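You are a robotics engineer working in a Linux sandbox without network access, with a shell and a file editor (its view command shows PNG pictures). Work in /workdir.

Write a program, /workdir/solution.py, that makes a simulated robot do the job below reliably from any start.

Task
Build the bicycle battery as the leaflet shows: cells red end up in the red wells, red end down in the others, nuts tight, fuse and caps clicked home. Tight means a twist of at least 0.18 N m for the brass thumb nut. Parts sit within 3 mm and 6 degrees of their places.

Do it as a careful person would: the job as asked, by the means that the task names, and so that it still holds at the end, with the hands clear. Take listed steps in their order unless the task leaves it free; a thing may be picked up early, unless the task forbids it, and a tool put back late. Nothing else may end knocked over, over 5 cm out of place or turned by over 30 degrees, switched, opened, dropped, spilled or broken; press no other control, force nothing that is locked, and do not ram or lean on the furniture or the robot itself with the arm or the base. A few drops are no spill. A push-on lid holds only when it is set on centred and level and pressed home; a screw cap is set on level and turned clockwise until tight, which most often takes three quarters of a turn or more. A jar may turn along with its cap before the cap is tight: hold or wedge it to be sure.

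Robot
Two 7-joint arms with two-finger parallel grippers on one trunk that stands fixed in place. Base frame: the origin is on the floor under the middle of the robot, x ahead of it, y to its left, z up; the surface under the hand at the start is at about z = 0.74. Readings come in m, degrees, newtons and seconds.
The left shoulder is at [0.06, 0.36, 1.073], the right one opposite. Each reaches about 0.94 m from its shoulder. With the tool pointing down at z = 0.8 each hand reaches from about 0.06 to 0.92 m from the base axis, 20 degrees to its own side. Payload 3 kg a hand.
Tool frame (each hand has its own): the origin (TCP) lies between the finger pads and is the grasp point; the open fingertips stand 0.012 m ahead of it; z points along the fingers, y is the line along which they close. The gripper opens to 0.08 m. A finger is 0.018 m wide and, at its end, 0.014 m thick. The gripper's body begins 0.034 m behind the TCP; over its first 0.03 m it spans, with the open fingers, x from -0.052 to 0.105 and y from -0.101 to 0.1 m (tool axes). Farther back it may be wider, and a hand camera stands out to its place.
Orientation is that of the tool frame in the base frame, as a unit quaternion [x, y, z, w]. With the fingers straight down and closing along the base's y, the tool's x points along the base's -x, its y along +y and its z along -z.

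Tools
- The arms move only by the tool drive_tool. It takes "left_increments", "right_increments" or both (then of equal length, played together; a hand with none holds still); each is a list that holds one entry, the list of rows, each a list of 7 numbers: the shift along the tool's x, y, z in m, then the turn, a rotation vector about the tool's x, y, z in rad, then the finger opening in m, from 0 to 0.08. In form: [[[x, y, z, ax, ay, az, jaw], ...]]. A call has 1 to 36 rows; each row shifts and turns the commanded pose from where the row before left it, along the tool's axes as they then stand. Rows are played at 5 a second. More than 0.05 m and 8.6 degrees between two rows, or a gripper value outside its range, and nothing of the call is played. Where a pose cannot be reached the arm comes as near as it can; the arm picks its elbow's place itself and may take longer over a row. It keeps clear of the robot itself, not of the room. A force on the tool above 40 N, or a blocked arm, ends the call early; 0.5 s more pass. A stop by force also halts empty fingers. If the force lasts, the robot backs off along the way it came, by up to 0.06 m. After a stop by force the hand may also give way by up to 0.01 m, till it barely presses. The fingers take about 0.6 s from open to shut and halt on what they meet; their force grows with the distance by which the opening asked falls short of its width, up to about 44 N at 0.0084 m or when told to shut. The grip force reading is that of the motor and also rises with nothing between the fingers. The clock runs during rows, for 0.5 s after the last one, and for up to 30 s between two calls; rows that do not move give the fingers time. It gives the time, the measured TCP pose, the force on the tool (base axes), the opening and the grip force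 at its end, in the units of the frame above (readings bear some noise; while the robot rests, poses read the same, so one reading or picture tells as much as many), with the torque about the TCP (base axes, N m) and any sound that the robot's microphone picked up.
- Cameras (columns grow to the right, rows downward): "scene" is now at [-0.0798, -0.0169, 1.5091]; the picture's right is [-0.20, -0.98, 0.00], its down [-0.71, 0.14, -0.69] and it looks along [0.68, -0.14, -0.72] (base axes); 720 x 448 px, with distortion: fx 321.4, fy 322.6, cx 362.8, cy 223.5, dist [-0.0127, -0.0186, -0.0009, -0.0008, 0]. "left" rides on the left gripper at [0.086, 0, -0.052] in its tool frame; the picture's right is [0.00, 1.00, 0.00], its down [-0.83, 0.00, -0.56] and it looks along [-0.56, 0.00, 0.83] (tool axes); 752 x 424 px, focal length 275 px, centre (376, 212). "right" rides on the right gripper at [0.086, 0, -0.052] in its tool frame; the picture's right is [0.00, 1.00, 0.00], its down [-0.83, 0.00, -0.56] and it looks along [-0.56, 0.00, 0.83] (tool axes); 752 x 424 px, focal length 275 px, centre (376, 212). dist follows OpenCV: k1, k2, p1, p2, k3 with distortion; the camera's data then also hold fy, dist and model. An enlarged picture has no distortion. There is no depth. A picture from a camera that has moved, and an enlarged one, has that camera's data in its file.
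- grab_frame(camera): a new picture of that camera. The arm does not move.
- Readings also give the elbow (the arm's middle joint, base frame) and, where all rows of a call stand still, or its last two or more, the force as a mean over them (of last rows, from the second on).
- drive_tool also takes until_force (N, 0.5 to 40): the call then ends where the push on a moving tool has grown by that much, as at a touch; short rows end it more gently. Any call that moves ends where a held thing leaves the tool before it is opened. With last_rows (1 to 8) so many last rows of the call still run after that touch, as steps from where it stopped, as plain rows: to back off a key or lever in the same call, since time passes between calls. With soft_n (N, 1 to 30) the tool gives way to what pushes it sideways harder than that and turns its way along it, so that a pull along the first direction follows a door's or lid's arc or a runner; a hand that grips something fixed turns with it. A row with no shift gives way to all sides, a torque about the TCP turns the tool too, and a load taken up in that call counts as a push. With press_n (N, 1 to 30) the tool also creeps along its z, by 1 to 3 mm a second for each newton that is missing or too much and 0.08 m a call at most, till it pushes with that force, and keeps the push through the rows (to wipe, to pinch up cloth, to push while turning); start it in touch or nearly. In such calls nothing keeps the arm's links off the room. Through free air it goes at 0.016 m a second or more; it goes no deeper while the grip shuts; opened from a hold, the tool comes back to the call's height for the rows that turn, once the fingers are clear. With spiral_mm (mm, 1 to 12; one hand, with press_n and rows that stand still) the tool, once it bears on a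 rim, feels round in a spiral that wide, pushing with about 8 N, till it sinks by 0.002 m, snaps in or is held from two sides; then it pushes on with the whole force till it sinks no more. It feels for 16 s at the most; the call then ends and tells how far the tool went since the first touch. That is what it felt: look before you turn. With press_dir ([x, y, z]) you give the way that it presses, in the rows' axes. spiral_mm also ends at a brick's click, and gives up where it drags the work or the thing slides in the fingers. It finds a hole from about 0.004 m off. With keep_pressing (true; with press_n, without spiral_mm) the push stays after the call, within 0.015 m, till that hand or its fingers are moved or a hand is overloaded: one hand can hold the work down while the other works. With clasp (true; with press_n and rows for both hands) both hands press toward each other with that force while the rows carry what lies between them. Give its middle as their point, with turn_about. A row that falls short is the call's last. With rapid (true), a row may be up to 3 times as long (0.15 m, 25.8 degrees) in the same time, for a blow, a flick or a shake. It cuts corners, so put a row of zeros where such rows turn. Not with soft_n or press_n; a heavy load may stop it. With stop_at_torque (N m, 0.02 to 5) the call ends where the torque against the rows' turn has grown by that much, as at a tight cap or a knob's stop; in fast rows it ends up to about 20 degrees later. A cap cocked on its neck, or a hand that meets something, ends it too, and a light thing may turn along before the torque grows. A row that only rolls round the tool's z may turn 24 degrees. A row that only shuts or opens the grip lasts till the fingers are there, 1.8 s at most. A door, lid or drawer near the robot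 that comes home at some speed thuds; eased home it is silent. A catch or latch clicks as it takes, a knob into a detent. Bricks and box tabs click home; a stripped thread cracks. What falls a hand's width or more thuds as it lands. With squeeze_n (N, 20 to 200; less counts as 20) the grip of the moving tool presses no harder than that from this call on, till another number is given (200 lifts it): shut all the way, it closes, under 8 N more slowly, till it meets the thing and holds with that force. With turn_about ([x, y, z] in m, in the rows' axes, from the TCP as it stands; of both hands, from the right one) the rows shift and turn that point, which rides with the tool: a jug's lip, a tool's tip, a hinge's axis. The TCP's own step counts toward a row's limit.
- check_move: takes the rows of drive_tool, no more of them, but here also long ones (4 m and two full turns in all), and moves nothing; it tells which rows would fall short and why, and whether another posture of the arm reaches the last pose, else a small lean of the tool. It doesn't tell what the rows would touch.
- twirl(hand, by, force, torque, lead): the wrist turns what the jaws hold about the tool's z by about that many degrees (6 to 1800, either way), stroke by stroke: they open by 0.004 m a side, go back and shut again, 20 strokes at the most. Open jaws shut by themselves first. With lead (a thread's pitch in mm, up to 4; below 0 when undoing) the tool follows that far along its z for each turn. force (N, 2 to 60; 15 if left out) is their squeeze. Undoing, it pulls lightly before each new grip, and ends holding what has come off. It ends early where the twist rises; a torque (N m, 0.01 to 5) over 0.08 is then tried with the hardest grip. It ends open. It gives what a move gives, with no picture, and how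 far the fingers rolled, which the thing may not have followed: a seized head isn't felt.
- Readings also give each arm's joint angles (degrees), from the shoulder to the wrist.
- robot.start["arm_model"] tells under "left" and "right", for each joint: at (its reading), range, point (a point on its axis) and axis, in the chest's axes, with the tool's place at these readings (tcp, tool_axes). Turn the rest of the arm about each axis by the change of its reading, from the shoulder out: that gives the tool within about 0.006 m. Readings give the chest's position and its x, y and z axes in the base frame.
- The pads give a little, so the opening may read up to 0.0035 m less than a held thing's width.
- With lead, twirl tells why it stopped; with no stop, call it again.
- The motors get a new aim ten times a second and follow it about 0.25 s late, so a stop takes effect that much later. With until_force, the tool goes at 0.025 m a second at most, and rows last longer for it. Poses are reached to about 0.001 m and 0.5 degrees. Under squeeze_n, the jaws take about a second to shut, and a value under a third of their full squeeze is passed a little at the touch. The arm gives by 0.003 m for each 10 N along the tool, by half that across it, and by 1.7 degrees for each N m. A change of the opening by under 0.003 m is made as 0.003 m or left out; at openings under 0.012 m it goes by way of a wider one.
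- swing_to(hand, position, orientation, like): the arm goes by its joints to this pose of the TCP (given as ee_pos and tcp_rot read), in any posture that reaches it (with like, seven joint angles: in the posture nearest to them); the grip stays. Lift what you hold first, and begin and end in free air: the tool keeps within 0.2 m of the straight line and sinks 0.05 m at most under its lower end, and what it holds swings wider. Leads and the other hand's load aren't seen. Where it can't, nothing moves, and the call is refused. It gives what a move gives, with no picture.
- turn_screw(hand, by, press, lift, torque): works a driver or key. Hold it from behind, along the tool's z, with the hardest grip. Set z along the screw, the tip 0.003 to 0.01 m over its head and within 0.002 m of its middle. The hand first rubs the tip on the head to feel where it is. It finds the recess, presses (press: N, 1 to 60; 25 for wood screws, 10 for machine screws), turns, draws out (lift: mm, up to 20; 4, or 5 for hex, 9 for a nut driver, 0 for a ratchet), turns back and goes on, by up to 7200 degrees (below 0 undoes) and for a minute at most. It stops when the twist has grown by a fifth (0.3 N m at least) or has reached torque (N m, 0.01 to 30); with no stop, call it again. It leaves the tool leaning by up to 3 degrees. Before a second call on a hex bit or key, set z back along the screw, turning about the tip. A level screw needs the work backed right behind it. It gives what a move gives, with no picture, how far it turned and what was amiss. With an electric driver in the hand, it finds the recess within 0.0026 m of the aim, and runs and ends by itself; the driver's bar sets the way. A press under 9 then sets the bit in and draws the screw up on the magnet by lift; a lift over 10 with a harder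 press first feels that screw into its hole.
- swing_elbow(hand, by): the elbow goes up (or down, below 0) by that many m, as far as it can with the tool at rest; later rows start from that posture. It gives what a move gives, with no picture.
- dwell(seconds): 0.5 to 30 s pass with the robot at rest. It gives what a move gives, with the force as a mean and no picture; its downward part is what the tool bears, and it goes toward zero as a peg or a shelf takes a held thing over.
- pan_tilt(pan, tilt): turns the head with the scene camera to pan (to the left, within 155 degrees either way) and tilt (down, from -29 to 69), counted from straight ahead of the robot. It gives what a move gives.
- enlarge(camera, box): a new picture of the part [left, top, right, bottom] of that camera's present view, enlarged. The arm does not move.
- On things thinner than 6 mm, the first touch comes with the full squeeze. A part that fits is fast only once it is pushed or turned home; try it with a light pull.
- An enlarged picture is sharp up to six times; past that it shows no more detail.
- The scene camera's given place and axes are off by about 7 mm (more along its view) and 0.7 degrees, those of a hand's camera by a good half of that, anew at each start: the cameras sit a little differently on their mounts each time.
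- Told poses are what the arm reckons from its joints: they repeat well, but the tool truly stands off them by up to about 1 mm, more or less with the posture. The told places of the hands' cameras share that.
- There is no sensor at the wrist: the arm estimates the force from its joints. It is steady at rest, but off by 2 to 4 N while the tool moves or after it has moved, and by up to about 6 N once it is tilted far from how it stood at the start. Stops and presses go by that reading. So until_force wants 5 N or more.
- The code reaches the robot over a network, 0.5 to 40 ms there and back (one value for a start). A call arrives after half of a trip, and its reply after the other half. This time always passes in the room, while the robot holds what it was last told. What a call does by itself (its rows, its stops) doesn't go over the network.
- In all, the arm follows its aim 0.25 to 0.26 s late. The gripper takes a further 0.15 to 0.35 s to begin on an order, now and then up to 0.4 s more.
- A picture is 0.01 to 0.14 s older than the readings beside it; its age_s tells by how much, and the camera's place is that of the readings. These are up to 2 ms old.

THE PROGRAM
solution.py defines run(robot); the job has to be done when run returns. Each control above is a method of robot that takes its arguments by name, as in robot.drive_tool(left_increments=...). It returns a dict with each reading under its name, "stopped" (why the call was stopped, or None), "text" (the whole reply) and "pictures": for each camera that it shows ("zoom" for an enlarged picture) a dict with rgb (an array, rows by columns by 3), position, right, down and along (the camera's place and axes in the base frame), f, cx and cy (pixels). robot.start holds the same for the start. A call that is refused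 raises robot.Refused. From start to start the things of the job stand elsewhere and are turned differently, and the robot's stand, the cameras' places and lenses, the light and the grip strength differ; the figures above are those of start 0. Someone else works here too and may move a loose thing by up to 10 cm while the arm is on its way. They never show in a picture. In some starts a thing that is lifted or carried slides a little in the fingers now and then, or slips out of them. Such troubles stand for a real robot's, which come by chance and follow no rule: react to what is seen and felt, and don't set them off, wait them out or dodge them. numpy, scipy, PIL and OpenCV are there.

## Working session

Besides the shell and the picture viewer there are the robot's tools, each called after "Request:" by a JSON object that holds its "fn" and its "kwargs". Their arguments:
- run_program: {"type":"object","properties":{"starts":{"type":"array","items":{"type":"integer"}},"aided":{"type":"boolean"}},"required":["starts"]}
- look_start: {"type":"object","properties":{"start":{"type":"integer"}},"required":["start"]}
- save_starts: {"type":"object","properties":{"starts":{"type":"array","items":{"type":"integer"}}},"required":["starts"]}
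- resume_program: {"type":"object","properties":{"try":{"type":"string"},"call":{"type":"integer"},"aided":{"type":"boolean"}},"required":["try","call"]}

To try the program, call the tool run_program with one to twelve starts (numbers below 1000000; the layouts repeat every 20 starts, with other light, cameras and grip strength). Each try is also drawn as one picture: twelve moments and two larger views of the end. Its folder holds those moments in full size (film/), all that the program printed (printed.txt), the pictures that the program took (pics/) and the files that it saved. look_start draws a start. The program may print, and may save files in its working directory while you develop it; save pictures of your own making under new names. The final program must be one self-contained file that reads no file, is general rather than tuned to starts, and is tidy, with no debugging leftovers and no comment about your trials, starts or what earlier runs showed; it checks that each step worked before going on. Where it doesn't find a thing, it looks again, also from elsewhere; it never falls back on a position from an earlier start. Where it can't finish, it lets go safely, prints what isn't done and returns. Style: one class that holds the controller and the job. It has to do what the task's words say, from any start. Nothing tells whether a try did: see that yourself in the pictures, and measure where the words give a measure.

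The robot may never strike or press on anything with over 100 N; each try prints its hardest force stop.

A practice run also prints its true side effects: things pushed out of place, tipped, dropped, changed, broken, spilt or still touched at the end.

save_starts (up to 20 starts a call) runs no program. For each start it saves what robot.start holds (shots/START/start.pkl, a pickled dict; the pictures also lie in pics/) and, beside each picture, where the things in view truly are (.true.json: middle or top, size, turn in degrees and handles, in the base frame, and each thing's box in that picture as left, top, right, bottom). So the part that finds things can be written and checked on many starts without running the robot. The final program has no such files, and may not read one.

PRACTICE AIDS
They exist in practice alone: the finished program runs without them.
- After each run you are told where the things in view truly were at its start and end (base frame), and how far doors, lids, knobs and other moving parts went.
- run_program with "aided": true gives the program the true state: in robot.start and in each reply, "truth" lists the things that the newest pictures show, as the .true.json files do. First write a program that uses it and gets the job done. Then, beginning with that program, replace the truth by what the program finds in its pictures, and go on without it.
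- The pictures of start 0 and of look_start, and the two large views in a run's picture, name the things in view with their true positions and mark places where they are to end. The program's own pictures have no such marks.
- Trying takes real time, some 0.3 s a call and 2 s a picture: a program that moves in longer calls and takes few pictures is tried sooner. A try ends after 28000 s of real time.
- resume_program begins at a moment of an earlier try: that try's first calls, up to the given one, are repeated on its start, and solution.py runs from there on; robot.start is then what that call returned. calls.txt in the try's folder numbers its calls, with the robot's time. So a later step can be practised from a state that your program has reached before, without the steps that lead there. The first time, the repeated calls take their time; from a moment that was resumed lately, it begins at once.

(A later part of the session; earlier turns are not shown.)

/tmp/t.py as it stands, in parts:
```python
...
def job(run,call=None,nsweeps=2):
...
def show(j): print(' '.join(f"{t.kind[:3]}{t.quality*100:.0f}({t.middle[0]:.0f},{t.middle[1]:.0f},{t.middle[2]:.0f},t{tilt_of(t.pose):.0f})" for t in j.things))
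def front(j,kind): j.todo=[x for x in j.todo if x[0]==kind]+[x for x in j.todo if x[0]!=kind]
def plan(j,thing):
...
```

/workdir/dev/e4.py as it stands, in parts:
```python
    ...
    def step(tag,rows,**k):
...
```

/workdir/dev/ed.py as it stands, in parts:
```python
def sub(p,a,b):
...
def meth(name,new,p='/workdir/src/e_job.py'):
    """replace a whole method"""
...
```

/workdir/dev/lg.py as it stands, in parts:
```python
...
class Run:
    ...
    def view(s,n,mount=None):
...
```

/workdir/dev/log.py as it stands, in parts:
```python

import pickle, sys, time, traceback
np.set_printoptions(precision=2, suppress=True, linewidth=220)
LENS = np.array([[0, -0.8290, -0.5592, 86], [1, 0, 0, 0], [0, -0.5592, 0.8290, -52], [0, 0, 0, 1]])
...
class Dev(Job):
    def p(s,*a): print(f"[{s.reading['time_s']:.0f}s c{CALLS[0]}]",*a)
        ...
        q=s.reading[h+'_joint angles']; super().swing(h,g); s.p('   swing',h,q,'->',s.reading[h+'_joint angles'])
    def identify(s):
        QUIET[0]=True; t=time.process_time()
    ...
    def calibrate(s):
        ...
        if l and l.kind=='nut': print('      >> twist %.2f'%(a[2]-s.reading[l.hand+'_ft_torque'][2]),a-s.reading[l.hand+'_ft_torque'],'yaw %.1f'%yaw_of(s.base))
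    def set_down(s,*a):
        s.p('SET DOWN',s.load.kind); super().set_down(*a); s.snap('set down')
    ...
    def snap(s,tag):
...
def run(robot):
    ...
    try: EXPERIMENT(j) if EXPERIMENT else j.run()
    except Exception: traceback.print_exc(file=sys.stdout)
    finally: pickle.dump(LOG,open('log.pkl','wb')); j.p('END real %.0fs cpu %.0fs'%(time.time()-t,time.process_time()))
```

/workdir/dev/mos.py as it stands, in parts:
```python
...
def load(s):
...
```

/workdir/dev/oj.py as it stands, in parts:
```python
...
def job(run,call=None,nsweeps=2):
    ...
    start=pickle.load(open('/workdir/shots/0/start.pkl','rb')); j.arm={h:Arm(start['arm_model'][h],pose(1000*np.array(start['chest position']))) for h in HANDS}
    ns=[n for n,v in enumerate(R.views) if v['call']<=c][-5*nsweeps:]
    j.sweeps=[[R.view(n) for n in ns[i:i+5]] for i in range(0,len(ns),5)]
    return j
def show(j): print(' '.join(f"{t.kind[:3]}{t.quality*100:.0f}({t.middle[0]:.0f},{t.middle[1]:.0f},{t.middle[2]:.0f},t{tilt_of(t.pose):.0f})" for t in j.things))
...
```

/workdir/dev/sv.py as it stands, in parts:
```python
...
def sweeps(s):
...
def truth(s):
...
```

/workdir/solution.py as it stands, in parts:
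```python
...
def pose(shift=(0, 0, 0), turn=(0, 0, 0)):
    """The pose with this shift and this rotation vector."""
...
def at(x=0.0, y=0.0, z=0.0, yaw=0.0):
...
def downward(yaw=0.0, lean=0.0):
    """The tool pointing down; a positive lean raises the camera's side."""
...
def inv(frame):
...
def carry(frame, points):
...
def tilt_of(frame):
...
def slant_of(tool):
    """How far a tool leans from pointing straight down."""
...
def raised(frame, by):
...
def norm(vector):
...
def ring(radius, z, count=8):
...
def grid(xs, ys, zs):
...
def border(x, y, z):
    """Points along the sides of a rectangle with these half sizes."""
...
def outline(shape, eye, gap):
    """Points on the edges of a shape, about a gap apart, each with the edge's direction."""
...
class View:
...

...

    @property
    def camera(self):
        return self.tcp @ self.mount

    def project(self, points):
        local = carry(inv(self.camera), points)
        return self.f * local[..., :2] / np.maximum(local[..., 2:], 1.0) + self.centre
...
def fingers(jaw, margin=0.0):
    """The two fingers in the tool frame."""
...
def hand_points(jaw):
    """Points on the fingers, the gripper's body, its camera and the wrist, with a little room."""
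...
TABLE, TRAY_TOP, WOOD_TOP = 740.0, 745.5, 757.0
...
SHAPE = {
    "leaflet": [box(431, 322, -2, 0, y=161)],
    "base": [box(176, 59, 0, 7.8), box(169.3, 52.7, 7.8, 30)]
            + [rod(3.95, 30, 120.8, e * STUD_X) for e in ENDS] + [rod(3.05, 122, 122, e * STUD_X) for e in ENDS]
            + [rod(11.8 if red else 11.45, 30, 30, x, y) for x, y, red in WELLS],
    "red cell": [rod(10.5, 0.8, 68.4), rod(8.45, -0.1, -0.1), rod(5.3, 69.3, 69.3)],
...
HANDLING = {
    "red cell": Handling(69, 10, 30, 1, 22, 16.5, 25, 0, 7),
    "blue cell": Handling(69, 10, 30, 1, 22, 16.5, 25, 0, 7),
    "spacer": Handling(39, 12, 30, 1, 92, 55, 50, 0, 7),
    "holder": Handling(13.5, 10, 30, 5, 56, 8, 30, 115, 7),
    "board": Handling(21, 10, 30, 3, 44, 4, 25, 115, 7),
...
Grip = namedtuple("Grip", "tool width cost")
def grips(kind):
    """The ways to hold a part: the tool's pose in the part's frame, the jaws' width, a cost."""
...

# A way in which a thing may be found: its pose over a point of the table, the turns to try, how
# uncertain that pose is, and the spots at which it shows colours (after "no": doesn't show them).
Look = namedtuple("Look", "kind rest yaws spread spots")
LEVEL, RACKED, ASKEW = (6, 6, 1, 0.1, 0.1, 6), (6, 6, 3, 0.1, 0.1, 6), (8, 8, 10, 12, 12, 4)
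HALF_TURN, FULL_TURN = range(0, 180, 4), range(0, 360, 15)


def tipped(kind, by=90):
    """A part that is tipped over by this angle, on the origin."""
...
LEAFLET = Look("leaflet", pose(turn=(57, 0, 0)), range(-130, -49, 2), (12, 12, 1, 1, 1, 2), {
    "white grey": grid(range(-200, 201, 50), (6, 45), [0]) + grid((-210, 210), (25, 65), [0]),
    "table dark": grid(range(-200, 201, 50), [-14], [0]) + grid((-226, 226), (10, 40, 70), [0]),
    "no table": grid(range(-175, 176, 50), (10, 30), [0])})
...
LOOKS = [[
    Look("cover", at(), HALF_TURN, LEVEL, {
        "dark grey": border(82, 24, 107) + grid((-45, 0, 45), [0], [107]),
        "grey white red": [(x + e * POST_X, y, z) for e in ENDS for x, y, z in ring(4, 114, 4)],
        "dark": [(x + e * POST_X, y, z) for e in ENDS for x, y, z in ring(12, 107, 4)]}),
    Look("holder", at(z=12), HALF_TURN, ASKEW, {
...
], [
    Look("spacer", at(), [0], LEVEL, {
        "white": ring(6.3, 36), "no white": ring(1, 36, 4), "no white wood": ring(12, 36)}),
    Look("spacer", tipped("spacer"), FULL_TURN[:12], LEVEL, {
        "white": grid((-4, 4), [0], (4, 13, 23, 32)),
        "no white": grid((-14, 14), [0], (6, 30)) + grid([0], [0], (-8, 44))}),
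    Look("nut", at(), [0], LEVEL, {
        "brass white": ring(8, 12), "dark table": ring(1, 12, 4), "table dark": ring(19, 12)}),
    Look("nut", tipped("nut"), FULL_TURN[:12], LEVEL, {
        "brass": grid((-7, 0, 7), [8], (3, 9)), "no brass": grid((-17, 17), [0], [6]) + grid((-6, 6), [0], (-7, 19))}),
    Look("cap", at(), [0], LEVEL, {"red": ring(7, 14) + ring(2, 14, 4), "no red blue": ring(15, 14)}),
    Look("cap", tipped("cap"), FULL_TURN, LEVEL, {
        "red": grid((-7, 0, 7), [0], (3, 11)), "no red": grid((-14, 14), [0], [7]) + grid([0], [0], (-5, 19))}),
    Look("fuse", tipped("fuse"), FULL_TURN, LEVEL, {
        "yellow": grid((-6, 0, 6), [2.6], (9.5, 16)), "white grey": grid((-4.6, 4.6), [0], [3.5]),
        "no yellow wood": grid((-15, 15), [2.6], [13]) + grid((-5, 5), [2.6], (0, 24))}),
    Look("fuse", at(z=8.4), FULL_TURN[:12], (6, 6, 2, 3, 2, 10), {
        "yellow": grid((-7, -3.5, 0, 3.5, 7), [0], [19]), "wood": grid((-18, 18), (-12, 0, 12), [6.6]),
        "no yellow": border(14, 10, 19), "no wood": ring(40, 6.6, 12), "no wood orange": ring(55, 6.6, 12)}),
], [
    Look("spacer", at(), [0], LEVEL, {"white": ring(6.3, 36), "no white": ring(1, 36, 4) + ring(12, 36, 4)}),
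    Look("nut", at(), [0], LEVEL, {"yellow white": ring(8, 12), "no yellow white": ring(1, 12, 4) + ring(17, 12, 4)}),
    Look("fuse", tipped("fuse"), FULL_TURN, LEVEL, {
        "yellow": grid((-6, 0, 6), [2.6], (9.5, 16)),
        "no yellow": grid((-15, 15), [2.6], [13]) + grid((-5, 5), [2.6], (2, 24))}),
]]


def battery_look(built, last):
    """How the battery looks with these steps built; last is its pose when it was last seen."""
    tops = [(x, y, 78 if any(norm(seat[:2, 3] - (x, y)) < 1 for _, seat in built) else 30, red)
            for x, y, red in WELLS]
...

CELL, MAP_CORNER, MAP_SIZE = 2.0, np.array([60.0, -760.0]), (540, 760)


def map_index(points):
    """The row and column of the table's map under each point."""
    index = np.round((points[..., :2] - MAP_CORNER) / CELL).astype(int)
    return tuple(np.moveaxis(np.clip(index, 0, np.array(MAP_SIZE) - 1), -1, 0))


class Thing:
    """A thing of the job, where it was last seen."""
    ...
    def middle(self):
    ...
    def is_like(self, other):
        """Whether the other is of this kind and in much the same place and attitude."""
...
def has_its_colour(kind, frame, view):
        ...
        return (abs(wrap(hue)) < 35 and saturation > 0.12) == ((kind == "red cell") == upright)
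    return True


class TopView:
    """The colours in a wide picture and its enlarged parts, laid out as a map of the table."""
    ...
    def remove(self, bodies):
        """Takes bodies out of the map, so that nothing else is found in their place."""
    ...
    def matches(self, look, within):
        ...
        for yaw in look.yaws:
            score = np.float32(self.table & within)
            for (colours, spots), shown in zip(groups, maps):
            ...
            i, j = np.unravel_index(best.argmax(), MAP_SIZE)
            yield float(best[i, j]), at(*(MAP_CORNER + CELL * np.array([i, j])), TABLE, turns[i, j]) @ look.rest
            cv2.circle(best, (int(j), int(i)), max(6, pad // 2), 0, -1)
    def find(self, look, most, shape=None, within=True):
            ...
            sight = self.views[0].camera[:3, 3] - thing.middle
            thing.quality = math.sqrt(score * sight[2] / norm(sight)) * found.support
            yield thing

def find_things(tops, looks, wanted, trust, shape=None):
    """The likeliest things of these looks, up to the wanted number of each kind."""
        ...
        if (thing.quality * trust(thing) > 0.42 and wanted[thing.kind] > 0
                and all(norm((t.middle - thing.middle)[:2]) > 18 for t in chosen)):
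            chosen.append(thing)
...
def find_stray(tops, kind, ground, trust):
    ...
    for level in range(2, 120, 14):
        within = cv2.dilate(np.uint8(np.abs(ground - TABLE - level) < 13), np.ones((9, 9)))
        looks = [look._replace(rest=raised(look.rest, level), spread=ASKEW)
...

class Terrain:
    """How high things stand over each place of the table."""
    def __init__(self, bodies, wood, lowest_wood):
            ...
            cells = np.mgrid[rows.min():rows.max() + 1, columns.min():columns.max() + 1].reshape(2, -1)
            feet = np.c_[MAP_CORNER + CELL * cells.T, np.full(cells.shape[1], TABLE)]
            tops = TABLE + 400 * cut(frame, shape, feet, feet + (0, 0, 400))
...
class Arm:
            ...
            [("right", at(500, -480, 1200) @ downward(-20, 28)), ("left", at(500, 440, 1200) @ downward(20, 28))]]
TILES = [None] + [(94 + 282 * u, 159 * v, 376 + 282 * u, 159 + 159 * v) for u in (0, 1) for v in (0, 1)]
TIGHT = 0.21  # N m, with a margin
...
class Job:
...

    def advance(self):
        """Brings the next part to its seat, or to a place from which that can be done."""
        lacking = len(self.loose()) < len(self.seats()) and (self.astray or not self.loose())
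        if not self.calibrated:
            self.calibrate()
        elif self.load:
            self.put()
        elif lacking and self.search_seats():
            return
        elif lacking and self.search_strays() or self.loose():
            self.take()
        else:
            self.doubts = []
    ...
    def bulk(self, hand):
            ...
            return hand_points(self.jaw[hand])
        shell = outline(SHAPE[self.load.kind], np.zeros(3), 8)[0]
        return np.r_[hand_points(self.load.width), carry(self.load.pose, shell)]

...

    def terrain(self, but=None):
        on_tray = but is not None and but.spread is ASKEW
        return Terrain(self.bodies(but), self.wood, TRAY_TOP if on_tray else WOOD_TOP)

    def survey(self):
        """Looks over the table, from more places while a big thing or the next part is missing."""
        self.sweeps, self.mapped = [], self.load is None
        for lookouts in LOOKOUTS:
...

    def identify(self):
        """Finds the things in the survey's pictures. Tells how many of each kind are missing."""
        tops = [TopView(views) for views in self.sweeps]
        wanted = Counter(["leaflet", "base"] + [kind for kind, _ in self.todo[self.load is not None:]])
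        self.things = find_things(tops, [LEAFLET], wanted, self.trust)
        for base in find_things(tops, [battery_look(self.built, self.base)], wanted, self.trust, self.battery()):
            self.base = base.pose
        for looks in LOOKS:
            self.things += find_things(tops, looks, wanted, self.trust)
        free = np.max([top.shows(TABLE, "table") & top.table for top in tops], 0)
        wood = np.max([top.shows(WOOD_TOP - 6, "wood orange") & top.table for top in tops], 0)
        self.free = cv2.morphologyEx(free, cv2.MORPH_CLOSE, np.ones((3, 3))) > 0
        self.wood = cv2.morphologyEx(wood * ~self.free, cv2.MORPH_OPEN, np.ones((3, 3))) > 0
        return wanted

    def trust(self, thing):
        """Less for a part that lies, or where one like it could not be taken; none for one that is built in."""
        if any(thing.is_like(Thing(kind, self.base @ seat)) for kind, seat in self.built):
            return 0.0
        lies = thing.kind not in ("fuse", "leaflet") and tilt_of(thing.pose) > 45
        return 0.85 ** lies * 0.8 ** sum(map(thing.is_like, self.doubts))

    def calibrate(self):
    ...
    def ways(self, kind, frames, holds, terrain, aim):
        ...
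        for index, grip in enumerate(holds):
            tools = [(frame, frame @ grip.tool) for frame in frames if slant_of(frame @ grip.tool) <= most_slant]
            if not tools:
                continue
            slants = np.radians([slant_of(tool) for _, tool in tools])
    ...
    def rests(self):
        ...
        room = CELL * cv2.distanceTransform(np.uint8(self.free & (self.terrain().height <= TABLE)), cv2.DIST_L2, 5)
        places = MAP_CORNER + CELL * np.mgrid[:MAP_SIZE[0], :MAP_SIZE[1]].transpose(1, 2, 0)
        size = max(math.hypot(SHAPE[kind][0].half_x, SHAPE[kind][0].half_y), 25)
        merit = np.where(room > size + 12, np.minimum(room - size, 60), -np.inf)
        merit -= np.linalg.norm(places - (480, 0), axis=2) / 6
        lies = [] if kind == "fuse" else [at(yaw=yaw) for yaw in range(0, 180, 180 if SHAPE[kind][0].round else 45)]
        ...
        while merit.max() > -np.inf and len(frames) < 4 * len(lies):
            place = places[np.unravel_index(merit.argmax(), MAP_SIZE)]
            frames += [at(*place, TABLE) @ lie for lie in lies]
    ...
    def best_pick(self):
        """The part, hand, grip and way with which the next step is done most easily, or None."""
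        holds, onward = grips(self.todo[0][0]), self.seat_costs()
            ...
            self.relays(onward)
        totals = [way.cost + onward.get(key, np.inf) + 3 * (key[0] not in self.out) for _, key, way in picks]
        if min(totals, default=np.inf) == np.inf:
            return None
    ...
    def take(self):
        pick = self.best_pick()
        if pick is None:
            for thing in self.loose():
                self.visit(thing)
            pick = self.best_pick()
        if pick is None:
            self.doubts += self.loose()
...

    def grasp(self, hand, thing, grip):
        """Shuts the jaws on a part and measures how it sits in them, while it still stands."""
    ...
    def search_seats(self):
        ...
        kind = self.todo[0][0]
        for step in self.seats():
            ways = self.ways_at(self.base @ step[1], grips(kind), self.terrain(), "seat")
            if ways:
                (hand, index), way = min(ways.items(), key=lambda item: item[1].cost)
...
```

View /workdir/v/a.png

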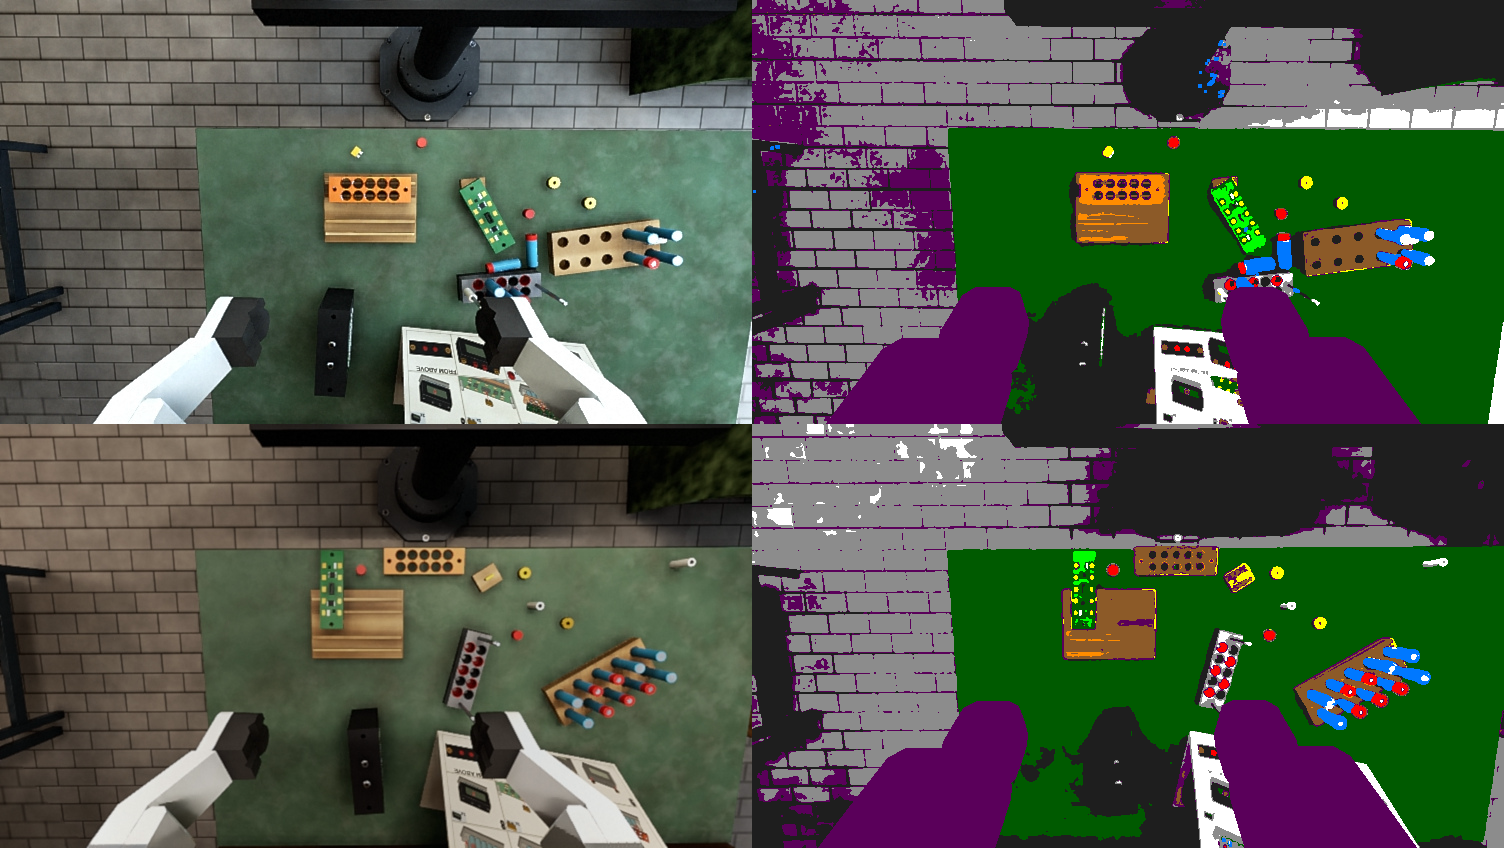

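```bash
cd /workdir && cp -r src /tmp/src_025 && cat > /tmp/e.py <<'E'
exec(open('/workdir/dev/ed.py').read())
s=open(P).read()
a=s.index('# A way in which a thing may be found'); b=s.index('LEVEL, RACKED')
s=s[:a]+'''# A way in which a thing may be found: its pose over a point of the table, the turns to try, how
# uncertain that pose is, the spots at which it shows colours (after "no": doesn't show them), and
# how much a match counts.
Look = namedtuple("Look", "kind rest yaws spread spots weight", defaults=[1.0])
'''+s[b:]
s=s.replace('''RACKED, ASKEW = (6, 6, 1, 0.1, 0.1, 6), (6, 6, 3, 0.1, 0.1, 6), (8, 8, 10, 12, 12, 4)
''','''RACKED, ASKEW = (6, 6, 1, 0.1, 0.1, 6), (6, 6, 3, 0.1, 0.1, 6), (8, 8, 10, 12, 12, 4)
SLOTTED = (6, 6, 2, 3, 2, 10)
''')
s=s.replace('''        "dark grey": border(82, 24, 107) + grid((-45, 0, 45), [0], [107]),
''','''        "dark grey": border(82, 24, 107) + grid((-45, 0, 45), [0], [107]),
        "no table": border(82, 24, 107),
''')
a=s.index('    Look("spacer", at(), [0], LEVEL, {\n'); b=s.index('def battery_look')
s=s[:a]+'''    Look("spacer", at(), [0], LEVEL, {
        "white": ring(6.3, 36), "no white": ring(1, 36, 4), "no white wood": ring(12, 36)}),
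    Look("spacer", at(), [0], LEVEL, {"white": ring(6.3, 36), "no white": ring(1, 36, 4) + ring(12, 36, 4)}, 0.75),
    Look("spacer", tipped("spacer"), FULL_TURN[:12], LEVEL, {
        "white": grid((-4, 4), [0], (4, 13, 23, 32)),
        "no white": grid((-14, 14), [0], (6, 30)) + grid([0], [0], (-8, 44))}, 0.85),
    Look("nut", at(), [0], LEVEL, {
        "brass white": ring(8, 12), "dark table": ring(1, 12, 4), "table dark": ring(19, 12)}),
    Look("nut", at(), [0], LEVEL, {
        "yellow white": ring(8, 12), "no yellow white": ring(1, 12, 4) + ring(17, 12, 4)}, 0.75),
    Look("nut", tipped("nut"), FULL_TURN[:12], LEVEL, {
        "brass": grid((-7, 0, 7), [8], (3, 9)),
        "no brass": grid((-17, 17), [0], [6]) + grid((-6, 6), [0], (-7, 19))}, 0.7),
    Look("cap", at(), [0], LEVEL, {"red": ring(7, 14) + ring(2, 14, 4), "no red blue": ring(15, 14)}),
    Look("cap", tipped("cap"), FULL_TURN, LEVEL, {
        "red": grid((-7, 0, 7), [0], (3, 11)),
        "no red": grid((-14, 14), [0], [7]) + grid([0], [0], (-5, 19))}, 0.8),
    Look("fuse", tipped("fuse"), FULL_TURN, LEVEL, {
        "yellow": grid((-6, 0, 6), [2.6], (9.5, 16)), "white grey": grid((-4.6, 4.6), [0], [3.5]),
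        "no yellow wood": grid((-15, 15), [2.6], [13]) + grid((-5, 5), [2.6], (0, 24))}),
    Look("fuse", tipped("fuse"), FULL_TURN, LEVEL, {
        "yellow": grid((-6, 0, 6), [2.6], (9.5, 16)),
        "no yellow": grid((-15, 15), [2.6], [13]) + grid((-5, 5), [2.6], (2, 24))}, 0.75),
    *[Look("fuse", at(z=8.4), yaws, SLOTTED, {
        "yellow white": grid((-5, 0, 5), [0], [19]), "brass white": grid((-19, 0, 19), (-16, 16), [6.6]),
        "no brass": border(32, 29, 6.6)}) for yaws in (range(0, 90, 10), range(90, 180, 10))],
]]


'''+s[b:]
open(P,'w').write(s)

sub(S,'''CELL, MAP_CORNER, MAP_SIZE = 2.0, np.array([60.0, -760.0]), (540, 760)
''','''CELL, MAP_CORNER, MAP_SIZE = 2.0, np.array([60.0, -760.0]), (540, 760)
PLACES = MAP_CORNER + CELL * np.mgrid[:MAP_SIZE[0], :MAP_SIZE[1]].transpose(1, 2, 0)


def in_bounds(points):
    """Whether points lie over the part of the table that is well away from the walls."""
    return (points[..., 0] < 910) & (np.abs(points[..., 1]) < 550)
''')
sub(S,"score = np.float32(self.table & within)","score = np.float32(self.table & within & (look is LEAFLET or in_bounds(PLACES)))")
sub(S,"at(*(MAP_CORNER + CELL * np.array([i, j])), TABLE, turns[i, j])","at(*PLACES[i, j], TABLE, turns[i, j])")
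sub(S,"thing.quality = math.sqrt(score","thing.quality = look.weight * math.sqrt(score")
sub(S,"feet = np.c_[MAP_CORNER + CELL * cells.T, np.full","feet = np.c_[PLACES[tuple(cells)], np.full")
sub(S,"np.uint8(np.abs(ground - TABLE - level) < 13)","np.uint8(ground > TABLE + level - 13)")
sub(J,'''        places = MAP_CORNER + CELL * np.mgrid[:MAP_SIZE[0], :MAP_SIZE[1]].transpose(1, 2, 0)
''','')
s=open(J).read()
s=s.replace("np.linalg.norm(places - ","np.linalg.norm(PLACES - ").replace("place = places[np","place = PLACES[np")
open(J,'w').write(s)
sub(J,'''TILES = [None] + [(94 + 282 * u, 159 * v, 376 + 282 * u, 159 + 159 * v) for u in (0, 1) for v in (0, 1)]''',
 '''TILES = [None] + [(left, top, left + 282, top + 159) for left in (106, 364) for top in (20, 142, 265)]''')
meth('trust','''
    def trust(self, thing):
        """Less for a thing where one like it could not be taken; none for one that is built in."""
        if any(thing.is_like(Thing(kind, self.base @ seat)) for kind, seat in self.built):
            return 0.0
        return 0.8 ** sum(map(thing.is_like, self.doubts))
''')
meth('identify','''
    def identify(self):
        """Finds the things in the survey's pictures. Tells how many of each kind are missing.

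        A thing that doesn't show this time is taken to be where it was, unless there is doubt about it.
        """
        tops, known = [TopView(views) for views in self.sweeps], self.things
        wanted = Counter(["leaflet", "base"] + [kind for kind, _ in self.todo[self.load is not None:]])
        self.things = find_things(tops, [LEAFLET], wanted, self.trust)
        for base in find_things(tops, [battery_look(self.built, self.base)], wanted, self.trust, self.battery()):
            self.base = base.pose
        for looks in LOOKS:
            self.things += find_things(tops, looks, wanted, self.trust)
        self.things += choose([thing for thing in known if self.trust(thing) == 1], wanted, self.trust, self.things)
        free = np.max([top.shows(TABLE, "table") & top.table for top in tops], 0)
        wood = np.max([top.shows(WOOD_TOP - 6, "wood orange") & top.table for top in tops], 0)
        self.free = cv2.morphologyEx(free, cv2.MORPH_CLOSE, np.ones((3, 3))) > 0
        self.wood = cv2.morphologyEx(wood * ~self.free, cv2.MORPH_OPEN, np.ones((3, 3))) > 0
        return wanted
''')
s=open(S).read()
a=s.index('def find_things'); b=s.index('class Terrain')
s=s[:a]+'''def choose(seen, wanted, trust, others=()):
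    """The likeliest of the things seen, apart from each other, up to the wanted number of each kind."""
    chosen = []
    for thing in sorted(seen, key=lambda t: -t.quality * trust(t)):
        if (thing.quality * trust(thing) > 0.42 and wanted[thing.kind] > 0
                and all(norm(t.middle - thing.middle) > 18 for t in [*chosen, *others])):
            chosen.append(thing)
            wanted[thing.kind] -= 1
    return chosen


def find_things(tops, looks, wanted, trust, shape=None):
    """Finds the wanted things that have these looks, and takes them out of the pictures."""
    chosen = choose([thing for look in looks if wanted[look.kind] > 0 for top in tops
                     for thing in top.find(look, wanted[look.kind], shape)], wanted, trust)
    for top in tops:
        top.remove([thing.body for thing in chosen])
    return chosen


def find_strays(tops, kind, ground):
    """Parts of a kind that may lie askew, or on other things whose heights are given."""
    for level in range(2, 120, 14):
        within = cv2.dilate(np.uint8(ground > TABLE + level - 13), np.ones((9, 9)))
        for look, top in product(sum(LOOKS, []), tops):
            if look.kind == kind and within.any():
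                yield from top.find(look._replace(rest=raised(look.rest, level), spread=ASKEW), 0, within=within)


'''+s[b:]
s=s.replace("all(norm(t.middle - thing.middle) > 18","all(norm((t.middle - thing.middle)[:2]) > 18")
open(S,'w').write(s)
meth('search_strays','''
    def search(self):
        """Looks for a part that went astray: on the seats, then askew or on other things in the survey's pictures."""
        if self.search_seats():
            return
        kind, self.astray = self.todo[0][0], False
        if len(self.loose()) < len(self.seats()):
            tops = [TopView(views) for views in self.sweeps]
            for top in tops:
                top.remove([thing.body for thing in self.things if thing.kind not in ("holder", "board", "cover")])
            ground = np.maximum(self.terrain().height, self.wood * (TABLE + 11))
            self.things += choose(find_strays(tops, kind, ground), {kind: 1}, self.trust)
        if not self.loose():
            self.doubts = []
            raise Trouble("it is not found")
        self.take()
''')
meth('advance','''
    def advance(self):
        """Brings the next part to its seat, or to a place from which that can be done."""
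        if not self.calibrated:
            self.calibrate()
        elif self.load:
            self.put()
        elif self.astray or not self.loose():
            self.search()
        else:
            self.take()
''')
sub(J,'''        for step in self.seats():
            ways = self.ways_at(self.base @ step[1], grips''','''        for step in self.seats():
            self.things = [thing for thing in self.things if not thing.is_like(Thing(kind, self.base @ step[1]))]
            ways = self.ways_at(self.base @ step[1], grips''')
sub(J,'''                    return True
        self.astray = False
        return False''','''                    return True
        return False''')
meth('terrain','''
    def terrain(self, but=None):
        """The heights of all but one thing. If that lies askew, the wood is no higher than it lies."""
        askew = but is not None and but.spread is ASKEW
        lowest = np.clip(but.shell[:, 2].min(), TRAY_TOP, WOOD_TOP) if askew else WOOD_TOP
        return Terrain(self.bodies(but), self.wood, lowest)
''')
sub(S,'''    @property
    def body(self):''','''    @property
    def shell(self):
        return carry(self.pose, outline(self.shape, np.zeros(3), 8)[0])

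    @property
    def body(self):''')
sub(J,'''        shell = outline(SHAPE[self.load.kind], np.zeros(3), 8)[0]
        return np.r_[hand_points(self.load.width), carry(self.load.pose, shell)]''','''        return np.r_[hand_points(self.load.width), Thing(self.load.kind, self.load.pose).shell]''')
sub(J,'''            tools = [(frame, frame @ grip.tool) for frame in frames if slant_of(frame @ grip.tool) <= most_slant]
''','''            tools = [(frame, frame @ grip.tool) for frame in frames if slant_of(frame @ grip.tool) <= most_slant
                     and in_bounds(carry(frame @ grip.tool, (0, 0, -200)))]
''')
sub(J,'''        totals = [way.cost + onward.get(key, np.inf) + 3 * (key[0] not in self.out) for _, key, way in picks]
''','''        totals = [way.cost + onward.get(key, np.inf) + 3 * (key[0] not in self.out) - 100 * (thing.spread is ASKEW)
                  for thing, key, way in picks]
''')
sub(J,'''"""The part, hand, grip and way with which the next step is done most easily, or None."""''','''"""The part, hand, grip and way that do the next step most easily, or None. Strays come first."""''')
sub(J,'''        if pick is None:
            self.doubts += self.loose()
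''','''        if pick is None:
            if any(self.nudge(thing) for thing in self.loose()):
                raise Trouble("it had to be pushed into the open")
            self.doubts += self.loose()
''')
sub(J,'''    def grasp(self, hand, thing, grip):''','''    def nudges(self, thing):
        """Ways to push a part to where it can be taken: the cost, the hand, and the tool's first and last pose."""
        kind, shell, terrain = thing.kind, thing.shell, self.terrain(thing)
        low, core = shell[:, 2].min(), shell + (thing.middle - shell) * (0.4, 0.4, 0)
        tips = [Grip(downward(yaw, lean) @ at(z=-12), -HANDLING[kind].play, 0)
                for yaw in range(0, 360, 30) for lean in (0, 25, -25, 45, -45)]
        for yaw in FULL_TURN:
            ahead = at(*thing.middle[:2], low + min(np.ptp(shell[:, 2]) / 3, 7), yaw)
            shifts = [at(*ahead[:2, 0] * far) for far in range(10, 141, 10)]
            open_way = np.cumprod(terrain.lift(shifts, core, 0) < 4).sum()
            if open_way < 4:
                continue
            behind = ahead @ at(carry(inv(ahead), shell)[:, 0].min() - 18)
            pushes = self.ways(kind, [behind], tips, terrain, "take")
            for count in range(4, open_way + 1, 5) if pushes else []:
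                end = shifts[count - 1]
                takes = self.ways_at(end @ thing.pose, grips(kind), terrain, "take")
                cost = min((way.cost for way in takes.values()), default=np.inf) + count / 2
                for (hand, _), way in pushes.items() if takes and self.free[map_index(carry(end, thing.middle))] else []:
                    tools = [shift @ raised(way.tool, way.lift) for shift in [at(), *shifts[:count + 1]]]
                    if terrain.lift(tools, hand_points(0), 2).max() < 1:
                        yield cost + way.cost, hand, tools[0], tools[-1]

    def nudge(self, thing):
        """Pushes a part into the open with the shut fingers. Tells whether there was a way to."""
        for _, hand, first, last in sorted(self.nudges(thing), key=lambda push: push[0]):
            if self.arm[hand].solve([last])[1][0] > 3:
                self.travel(hand, first, jaw=0)
                self.lower(hand, first, force=7)
                self.things.remove(thing)
                self.move(hand, last, step=5, until_force=8)
                return True
        return False

    def grasp(self, hand, thing, grip):''')
# dev: log to a file
sub('/workdir/dev/log.py',"import pickle, sys, time, traceback\n","""import pickle, sys, time, traceback, builtins
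LOGF=open('log.txt','w')
def print(*a,**k):
    builtins.print(*a,file=LOGF,flush=True)
    if a and str(a[0]).startswith(('Not done','The battery is b','PART','CRASH')): builtins.print(*a)
""")
sub('/workdir/dev/log.py',"except Exception: traceback.print_exc(file=sys.stdout)","except Exception: print('CRASH',traceback.format_exc())")
sub('/workdir/dev/log.py',"    def set_down(s,*a):","""    def nudge(s,thing):
        s.snap('nudge'); s.p('NUDGE',thing.kind,thing.middle); r=super().nudge(thing); s.p('   nudged',r); return r
    def take(s):
        if any(t.spread is ASKEW for t in s.loose()) and 'holder'!=s.todo[0][0]!='board': s.p('STRAYS',[(round(t.quality,2),t.middle.round().tolist(),round(tilt_of(t.pose))) for t in s.loose() if t.spread is ASKEW]); s.snap('stray')
        super().take()
    def set_down(s,*a):""")
sub('/workdir/dev/br',"glob.glob(f'/workdir/runs/{sys.argv[1]}*/printed.txt')","glob.glob(f'/workdir/runs/{sys.argv[1]}*/log.txt') or glob.glob(f'/workdir/runs/{sys.argv[1]}*/printed.txt')")
s=open('/workdir/dev/oj.py').read()
s=s.replace("""    ns=[n for n,v in enumerate(R.views) if v['call']<=c][-5*nsweeps:]
    j.sweeps=[[R.view(n) for n in ns[i:i+5]] for i in range(0,len(ns),5)]
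""","""    N=5 if int(run[:3])<26 else 7
    ns=[n for n,v in enumerate(R.views) if v['call']<=c and v['tag'] in('survey','<listcomp>','EXPERIMENT')][-N*nsweeps:]
    j.sweeps=[[R.view(n,j.mount[R.views[n]['hand']]) for n in ns[i:i+N]] for i in range(0,len(ns),N)]
""")
open('/workdir/dev/oj.py','w').write(s)
E
python3 /tmp/e.py && ./mk && awk 'length>120' solution.py; python3 - <<'E'
import pickle,collections
L=pickle.load(open('/workdir/runs/025_start83/log.pkl','rb')); print(collections.Counter(v['tag'] for v in L['views']))
E
```

```text
                for (hand, _), way in pushes.items() if takes and self.free[map_index(carry(end, thing.middle))] else []:
Counter({'run': 130, 'look_closely': 25, 'calibrate': 10, 'grasp': 9, 'locate_battery': 8, 'measure_load': 4, 'height_over_seat': 4})
```

```bash
cd /workdir && sed -i "s/v\['tag'\] in('survey','<listcomp>','EXPERIMENT')/v['tag'] in('run','skip','EXPERIMENT')/" dev/oj.py && cat > /tmp/e.py <<'E'
exec(open('/workdir/dev/ed.py').read())
sub(J,'''                takes = self.ways_at(end @ thing.pose, grips(kind), terrain, "take")
                cost = min((way.cost for way in takes.values()), default=np.inf) + count / 2
                for (hand, _), way in pushes.items() if takes and self.free[map_index(carry(end, thing.middle))] else []:
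                    tools = [shift @ raised(way.tool, way.lift) for shift in [at(), *shifts[:count + 1]]]
                    if terrain.lift(tools, hand_points(0), 2).max() < 1:
                        yield cost + way.cost, hand, tools[0], tools[-1]
''','''                takes = self.ways_at(end @ thing.pose, grips(kind), terrain, "take").values()
                if not takes or not self.free[map_index(carry(end, thing.middle))]:
                    continue
                for (hand, _), way in pushes.items():
                    tools = [shift @ raised(way.tool, way.lift) for shift in [at(), *shifts[:count + 1]]]
                    if terrain.lift(tools, hand_points(0), 2).max() < 1:
                        yield way.cost + min(take.cost for take in takes) + count / 2, hand, tools[0], tools[-1]
''')
E
python3 /tmp/e.py; ./mk; cat > dev/reg.py <<'E'
import sys; PART=int(sys.argv[1]); exec(open('/workdir/dev/oj.py').read())
NAME={'battery base':'base','cell holder':'holder','contact board':'board','battery cover':'cover','spacer tube':'spacer','lithium cell':'cell'}
def fresh(sw):
    j=Job.__new__(Job); j.things=[];j.built=[];j.todo=list(STEPS);j.load=j.base=None;j.doubts=[];j.sweeps=sw; return j
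sets=[(s,None) for s in range(40,60)]+[(int(d.split('start')[1]),d.split('/')[-1]) for d in sorted(glob.glob('/workdir/runs/02[1-9]*')+glob.glob('/workdir/runs/0[3-9]*'))]
for s,run in sets[PART::2]:
    if run:
        R=Run(run); N=5 if int(run[:3])<26 else 7; sw=[[R.view(n) for n in range(i,i+N)] for i in (0,N)]
    else: sw=sweeps(s)
    j=fresh(sw); m=+j.identify(); T=truth(s); bad=[]
    for t in j.things:
        c=[1000*np.array(x['centre']) for x in T if NAME.get(x['name'])==t.kind.split()[-1]]
        if c and min(norm((x-t.middle)[:2]) for x in c)>16: bad.append((t.kind,t.middle.round().tolist()))
        if t.kind not in('fuse','leaflet') and tilt_of(t.pose)>40: bad.append(('LYING',t.kind))
    q=lambda k:min([round(t.quality*100) for t in j.things if t.kind==k],default=0)
    f=[t for t in j.things if t.kind=='fuse']
    print(s%20,s,' '.join(f"{k[:3]}{q(k)}" for k in SHAPE if k!='base'),[(t.middle.round().astype(int).tolist(),round(yaw_of(t.pose))) for t in f],dict(m) or '',bad or '',flush=True)
E
(python3 dev/reg.py 0 > /tmp/r0 2>&1 & python3 dev/reg.py 1 > /tmp/r1 2>&1; wait); sort -n /tmp/r0 /tmp/r1
```

```text
0 40 lea64 red74 blu60 spa78 hol80 boa95 fus90 cov82 nut79 cap87 [([551, -283, 743], -15)] {'blue cell': 1} 
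1 41 lea82 red79 blu63 spa86 hol77 boa98 fus92 cov70 nut89 cap85 [([361, -244, 743], -117)]  
1 61 lea78 red89 blu71 spa86 hol89 boa99 fus98 cov61 nut89 cap97 [([362, -243, 743], -141)]  
2 42 lea73 red78 blu65 spa86 hol87 boa95 fus99 cov78 nut87 cap84 [([461, -166, 743], -120)]  
2 62 lea72 red86 blu73 spa91 hol89 boa96 fus99 cov65 nut95 cap92 [([463, -166, 743], -127)]  
3 43 lea72 red78 blu63 spa83 hol79 boa90 fus87 cov83 nut92 cap87 [([350, -172, 743], 72)]  
3 63 lea69 red81 blu62 spa85 hol82 boa92 fus83 cov86 nut91 cap90 [([338, -174, 743], 54)]  
3 83 lea68 red74 blu55 spa86 hol92 boa98 fus94 cov80 nut88 cap91 [([346, -167, 743], -116)]  
4 44 lea74 red84 blu60 spa86 hol89 boa99 fus89 cov47 nut91 cap95 [([393, -62, 743], -74)]  
4 64 lea72 red81 blu56 spa84 hol82 boa97 fus84 cov56 nut93 cap95 [([387, -50, 743], -41)]  
5 45 lea75 red83 blu69 spa79 hol89 boa98 fus99 cov72 nut93 cap97 [([505, -117, 761], 100)]  
5 65 lea56 red82 blu62 spa79 hol86 boa97 fus99 cov76 nut95 cap96 [([504, -111, 761], 97)]  
6 46 lea76 red73 blu60 spa88 hol82 boa98 fus97 cov67 nut89 cap87 [([463, 2, 761], 121)]  
6 66 lea62 red76 blu65 spa91 hol95 boa98 fus87 cov0 nut90 cap96 [([461, 0, 761], 118)] {'cover': 1} 
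6 86 lea60 red70 blu64 spa82 hol97 boa82 fus91 cov69 nut87 cap91 [([465, -7, 761], 121)]  
7 47 lea77 red93 blu68 spa93 hol81 boa94 fus86 cov90 nut58 cap95 [([309, -45, 743], -30)] {'cap': 1} [('LYING', 'nut')]
7 67 lea78 red83 blu54 spa84 hol81 boa88 fus88 cov87 nut84 cap87 [([307, -45, 743], -99)]  
8 48 lea64 red72 blu66 spa83 hol0 boa98 fus93 cov55 nut96 cap92 [([454, -280, 743], -108)] {'holder': 1} 
8 88 lea0 red75 blu50 spa85 hol73 boa97 fus96 cov75 nut94 cap95 [([450, -283, 743], -93)] {'leaflet': 1} 
9 49 lea79 red81 blu57 spa90 hol86 boa98 fus91 cov75 nut92 cap91 [([345, -202, 743], -103)]  
9 69 lea66 red71 blu61 spa87 hol82 boa96 fus74 cov81 nut89 cap92 [([344, -206, 743], -42)]  
10 50 lea79 red80 blu42 spa74 hol78 boa94 fus89 cov70 nut73 cap87 [([475, -72, 743], -119)]  
10 70 lea72 red70 blu54 spa76 hol60 boa95 fus96 cov56 nut77 cap91 [([476, -66, 743], -112)]  
11 51 lea71 red83 blu68 spa88 hol93 boa88 fus98 cov65 nut88 cap95 [([606, -71, 761], 71)]  
11 71 lea0 red78 blu68 spa85 hol92 boa75 fus91 cov56 nut90 cap95 [([606, -70, 761], 74)] {'leaflet': 1} 
12 52 lea82 red86 blu67 spa85 hol85 boa99 fus94 cov69 nut87 cap94 [([454, -212, 743], -56)]  
12 92 lea64 red83 blu64 spa90 hol81 boa99 fus93 cov69 nut92 cap94 [([453, -213, 743], -59)]  
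13 53 lea73 red74 blu49 spa88 hol81 boa89 fus92 cov73 nut91 cap90 [([494, -79, 743], -53)]  
13 73 lea65 red73 blu50 spa80 hol96 boa92 fus95 cov68 nut88 cap95 [([500, -94, 743], -173)]  
14 54 lea74 red91 blu61 spa81 hol72 boa99 fus100 cov81 nut80 cap88 [([543, -187, 761], 97)] {'cap': 1} 
14 74 lea78 red85 blu79 spa84 hol74 boa99 fus100 cov71 nut92 cap97 [([546, -195, 761], 94)] {'cap': 1} 
15 55 lea76 red77 blu64 spa88 hol83 boa99 fus92 cov77 nut93 cap51 [([489, -33, 761], 79)]  
16 56 lea81 red81 blu59 spa86 hol80 boa89 fus92 cov82 nut89 cap87 [([423, -141, 743], 12)]  
17 57 lea67 red88 blu51 spa86 hol85 boa0 fus96 cov74 nut89 cap92 [([540, -239, 743], -104)] {'board': 1} 
18 58 lea50 red74 blu68 spa84 hol85 boa98 fus98 cov68 nut90 cap96 [([464, -123, 761], 122)]  
18 78 lea44 red76 blu66 spa88 hol74 boa99 fus99 cov70 nut94 cap95 [([459, -113, 761], 117)]  
19 59 lea75 red87 blu72 spa86 hol88 boa81 fus93 cov70 nut91 cap87 [([468, -33, 743], -104)]  
```

```bash
cd /workdir && cp dev/oj.py /tmp/t.py && cat >> /tmp/t.py <<'E'
def nud(j,th):
    t=time.time(); front(j,th.kind); n=sorted(j.nudges(th),key=lambda p:p[0]); print(th.kind,th.middle.round(),plan(j,th),'|',len(n),'nudges %.0fs'%(time.time()-t),[(round(c),h,a[:3,3].round().tolist(),b[:3,3].round().tolist(),round(slant_of(a))) for c,h,a,b in n[:2]])
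for run,c in (('025_start83',267),('025_start88',351),('025_start86',415),('025_start92',259),('024_start66',None)):
    j=job(run,c); j.identify(); print(run)
    for th in j.things:
        if th.kind not in('leaflet','fuse') and tilt_of(th.pose)>40: nud(j,th)
j=job('022_start69'); j.identify()
nud(j,[t for t in j.things if t.kind=='board'][0])
j=job('025_start92',173); j.identify(); front(j,'blue cell'); show(j)
tops=[TopView(v) for v in j.sweeps]
for top in tops: top.remove([t.body for t in j.things if t.kind not in ("holder", "board", "cover")])
t=time.time(); c=list(find_strays(tops,'blue cell',np.maximum(j.terrain().height,j.wood*(TABLE+11))))
print(time.time()-t,[(round(x.quality*j.trust(x),2),x.middle.round().tolist(),round(tilt_of(x.pose))) for x in sorted(c,key=lambda x:-x.quality*j.trust(x))[:5]])
j=job('025_start88',351); j.identify(); front(j,'spacer'); show(j)
tops=[TopView(v) for v in j.sweeps]
for top in tops: top.remove([t.body for t in j.things if t.kind not in ("holder", "board", "cover")])
t=time.time(); c=list(find_strays(tops,'spacer',np.maximum(j.terrain().height,j.wood*(TABLE+11))))
print(time.time()-t,[(round(x.quality*j.trust(x),2),x.middle.round().tolist(),round(tilt_of(x.pose))) for x in sorted(c,key=lambda x:-x.quality*j.trust(x))[:5]])
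E
python3 /tmp/t.py
```

```text
025_start83
blue cell [633. 180. 751.] NO PICK | 0 nudges 4s []
red cell [840. 285. 750.] NO PICK | 0 nudges 3s []
spacer [612.  52. 748.] NO PICK | 4 nudges 3s [(18, 'left', [615.0, 21.0, 756.0], [602.0, 69.0, 756.0], 25), (18, 'right', [615.0, 21.0, 756.0], [602.0, 69.0, 756.0], 25)]
025_start88
red cell [659. 104. 750.] 2 picks, best 75 ('left', 5) slant 0 lift 2.5 relay 3s | 0 nudges 3s []
red cell [695.  44. 751.] NO PICK | 0 nudges 3s []
spacer [637. 359. 748.] NO PICK | 0 nudges 3s []
025_start86
red cell [520.  46. 751.] 7 picks, best inf ('left', 5) slant 0 lift 2.2 relay 2s | 343 nudges 5s [(10, 'left', [511.0, 14.0, 759.0], [524.0, 62.0, 759.0], 0), (10, 'right', [511.0, 14.0, 759.0], [524.0, 62.0, 759.0], 0)]
blue cell [798.  15. 751.] NO PICK | 0 nudges 3s []
025_start92
blue cell [728. -78. 750.] 1 picks, best 75 ('right', 6) slant 0 lift 2.5 relay 3s | 28 nudges 5s [(13, 'right', [720.0, -110.0, 759.0], [733.0, -62.0, 759.0], 0), (14, 'right', [720.0, -110.0, 759.0], [733.0, -62.0, 759.0], 0)]
024_start66
red cell [752.  84. 750.] NO PICK | 2 nudges 3s [(16, 'left', [775.0, 94.0, 759.0], [731.0, 69.0, 759.0], 25), (32, 'left', [775.0, 94.0, 759.0], [688.0, 44.0, 759.0], 25)]
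spacer [464. 413. 748.] 5 picks, best 25 ('left', 4) slant 45 lift 7.6  0s | 1640 nudges 4s [(11, 'left', [455.0, 444.0, 757.0], [468.0, 396.0, 757.0], 0), (11, 'left', [446.0, 444.0, 757.0], [471.0, 401.0, 757.0], 0)]
nut [591.  83. 752.] 4 picks, best inf ('left', 9) slant 0 lift 0.9 relay 2s | 38 nudges 4s [(12, 'left', [617.0, 76.0, 759.0], [568.0, 89.0, 759.0], 0), (13, 'right', [620.0, 88.0, 758.0], [570.0, 88.0, 758.0], 25)]
cap [767.  60. 750.] NO PICK | 0 nudges 4s []
board [ 641. -197.  750.] 3 picks, best 90 ('right', 140) slant 23 lift 3.0 relay 4s | 0 nudges 5s []
lea66(886,-36,875,t57) boa99(561,-350,761,t1) hol80(401,-378,744,t1) cov73(652,-426,793,t0) red89(628,172,779,t0) red78(675,153,778,t0) blu77(594,86,779,t0) blu69(664,258,779,t0) blu67(646,215,779,t0) blu63(711,240,779,t0) red83(728,-78,751,t90) cap96(387,-180,747,t0) cap96(522,55,747,t0) fus94(453,-212,743,t90) nut94(386,-129,746,t0) spa92(476,-60,758,t0) nut92(428,76,746,t0) spa89(433,144,758,t0)
9.564375877380371 [(0.94, [558.0, -146.0, 792.0], 176), (0.93, [597.0, -138.0, 777.0], 178), (0.91, [558.0, -147.0, 802.0], 176), (0.89, [559.0, -144.0, 780.0], 177), (0.79, [596.0, -142.0, 788.0], 176)]
lea50(947,22,874,t57) boa98(585,2,753,t6) hol72(529,-250,764,t2) cov72(840,-321,793,t0) red81(671,309,779,t0) blu72(621,303,779,t0) blu52(665,355,780,t0) blu51(615,348,780,t0) blu44(752,34,779,t0) red86(659,104,750,t90) red68(695,44,751,t90) fus99(448,-281,743,t90) nut99(511,142,746,t0) nut99(555,222,746,t0) cap96(578,94,747,t0) cap93(430,-141,747,t0) spa42(637,359,748,t90)
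13.58714246749878 [(0.71, [736.0, -49.0, 815.0], 1), (0.69, [757.0, -31.0, 763.0], 2), (0.69, [741.0, -44.0, 802.0], 1), (0.62, [761.0, -22.0, 753.0], 79), (0.6, [749.0, -38.0, 789.0], 64)]
```

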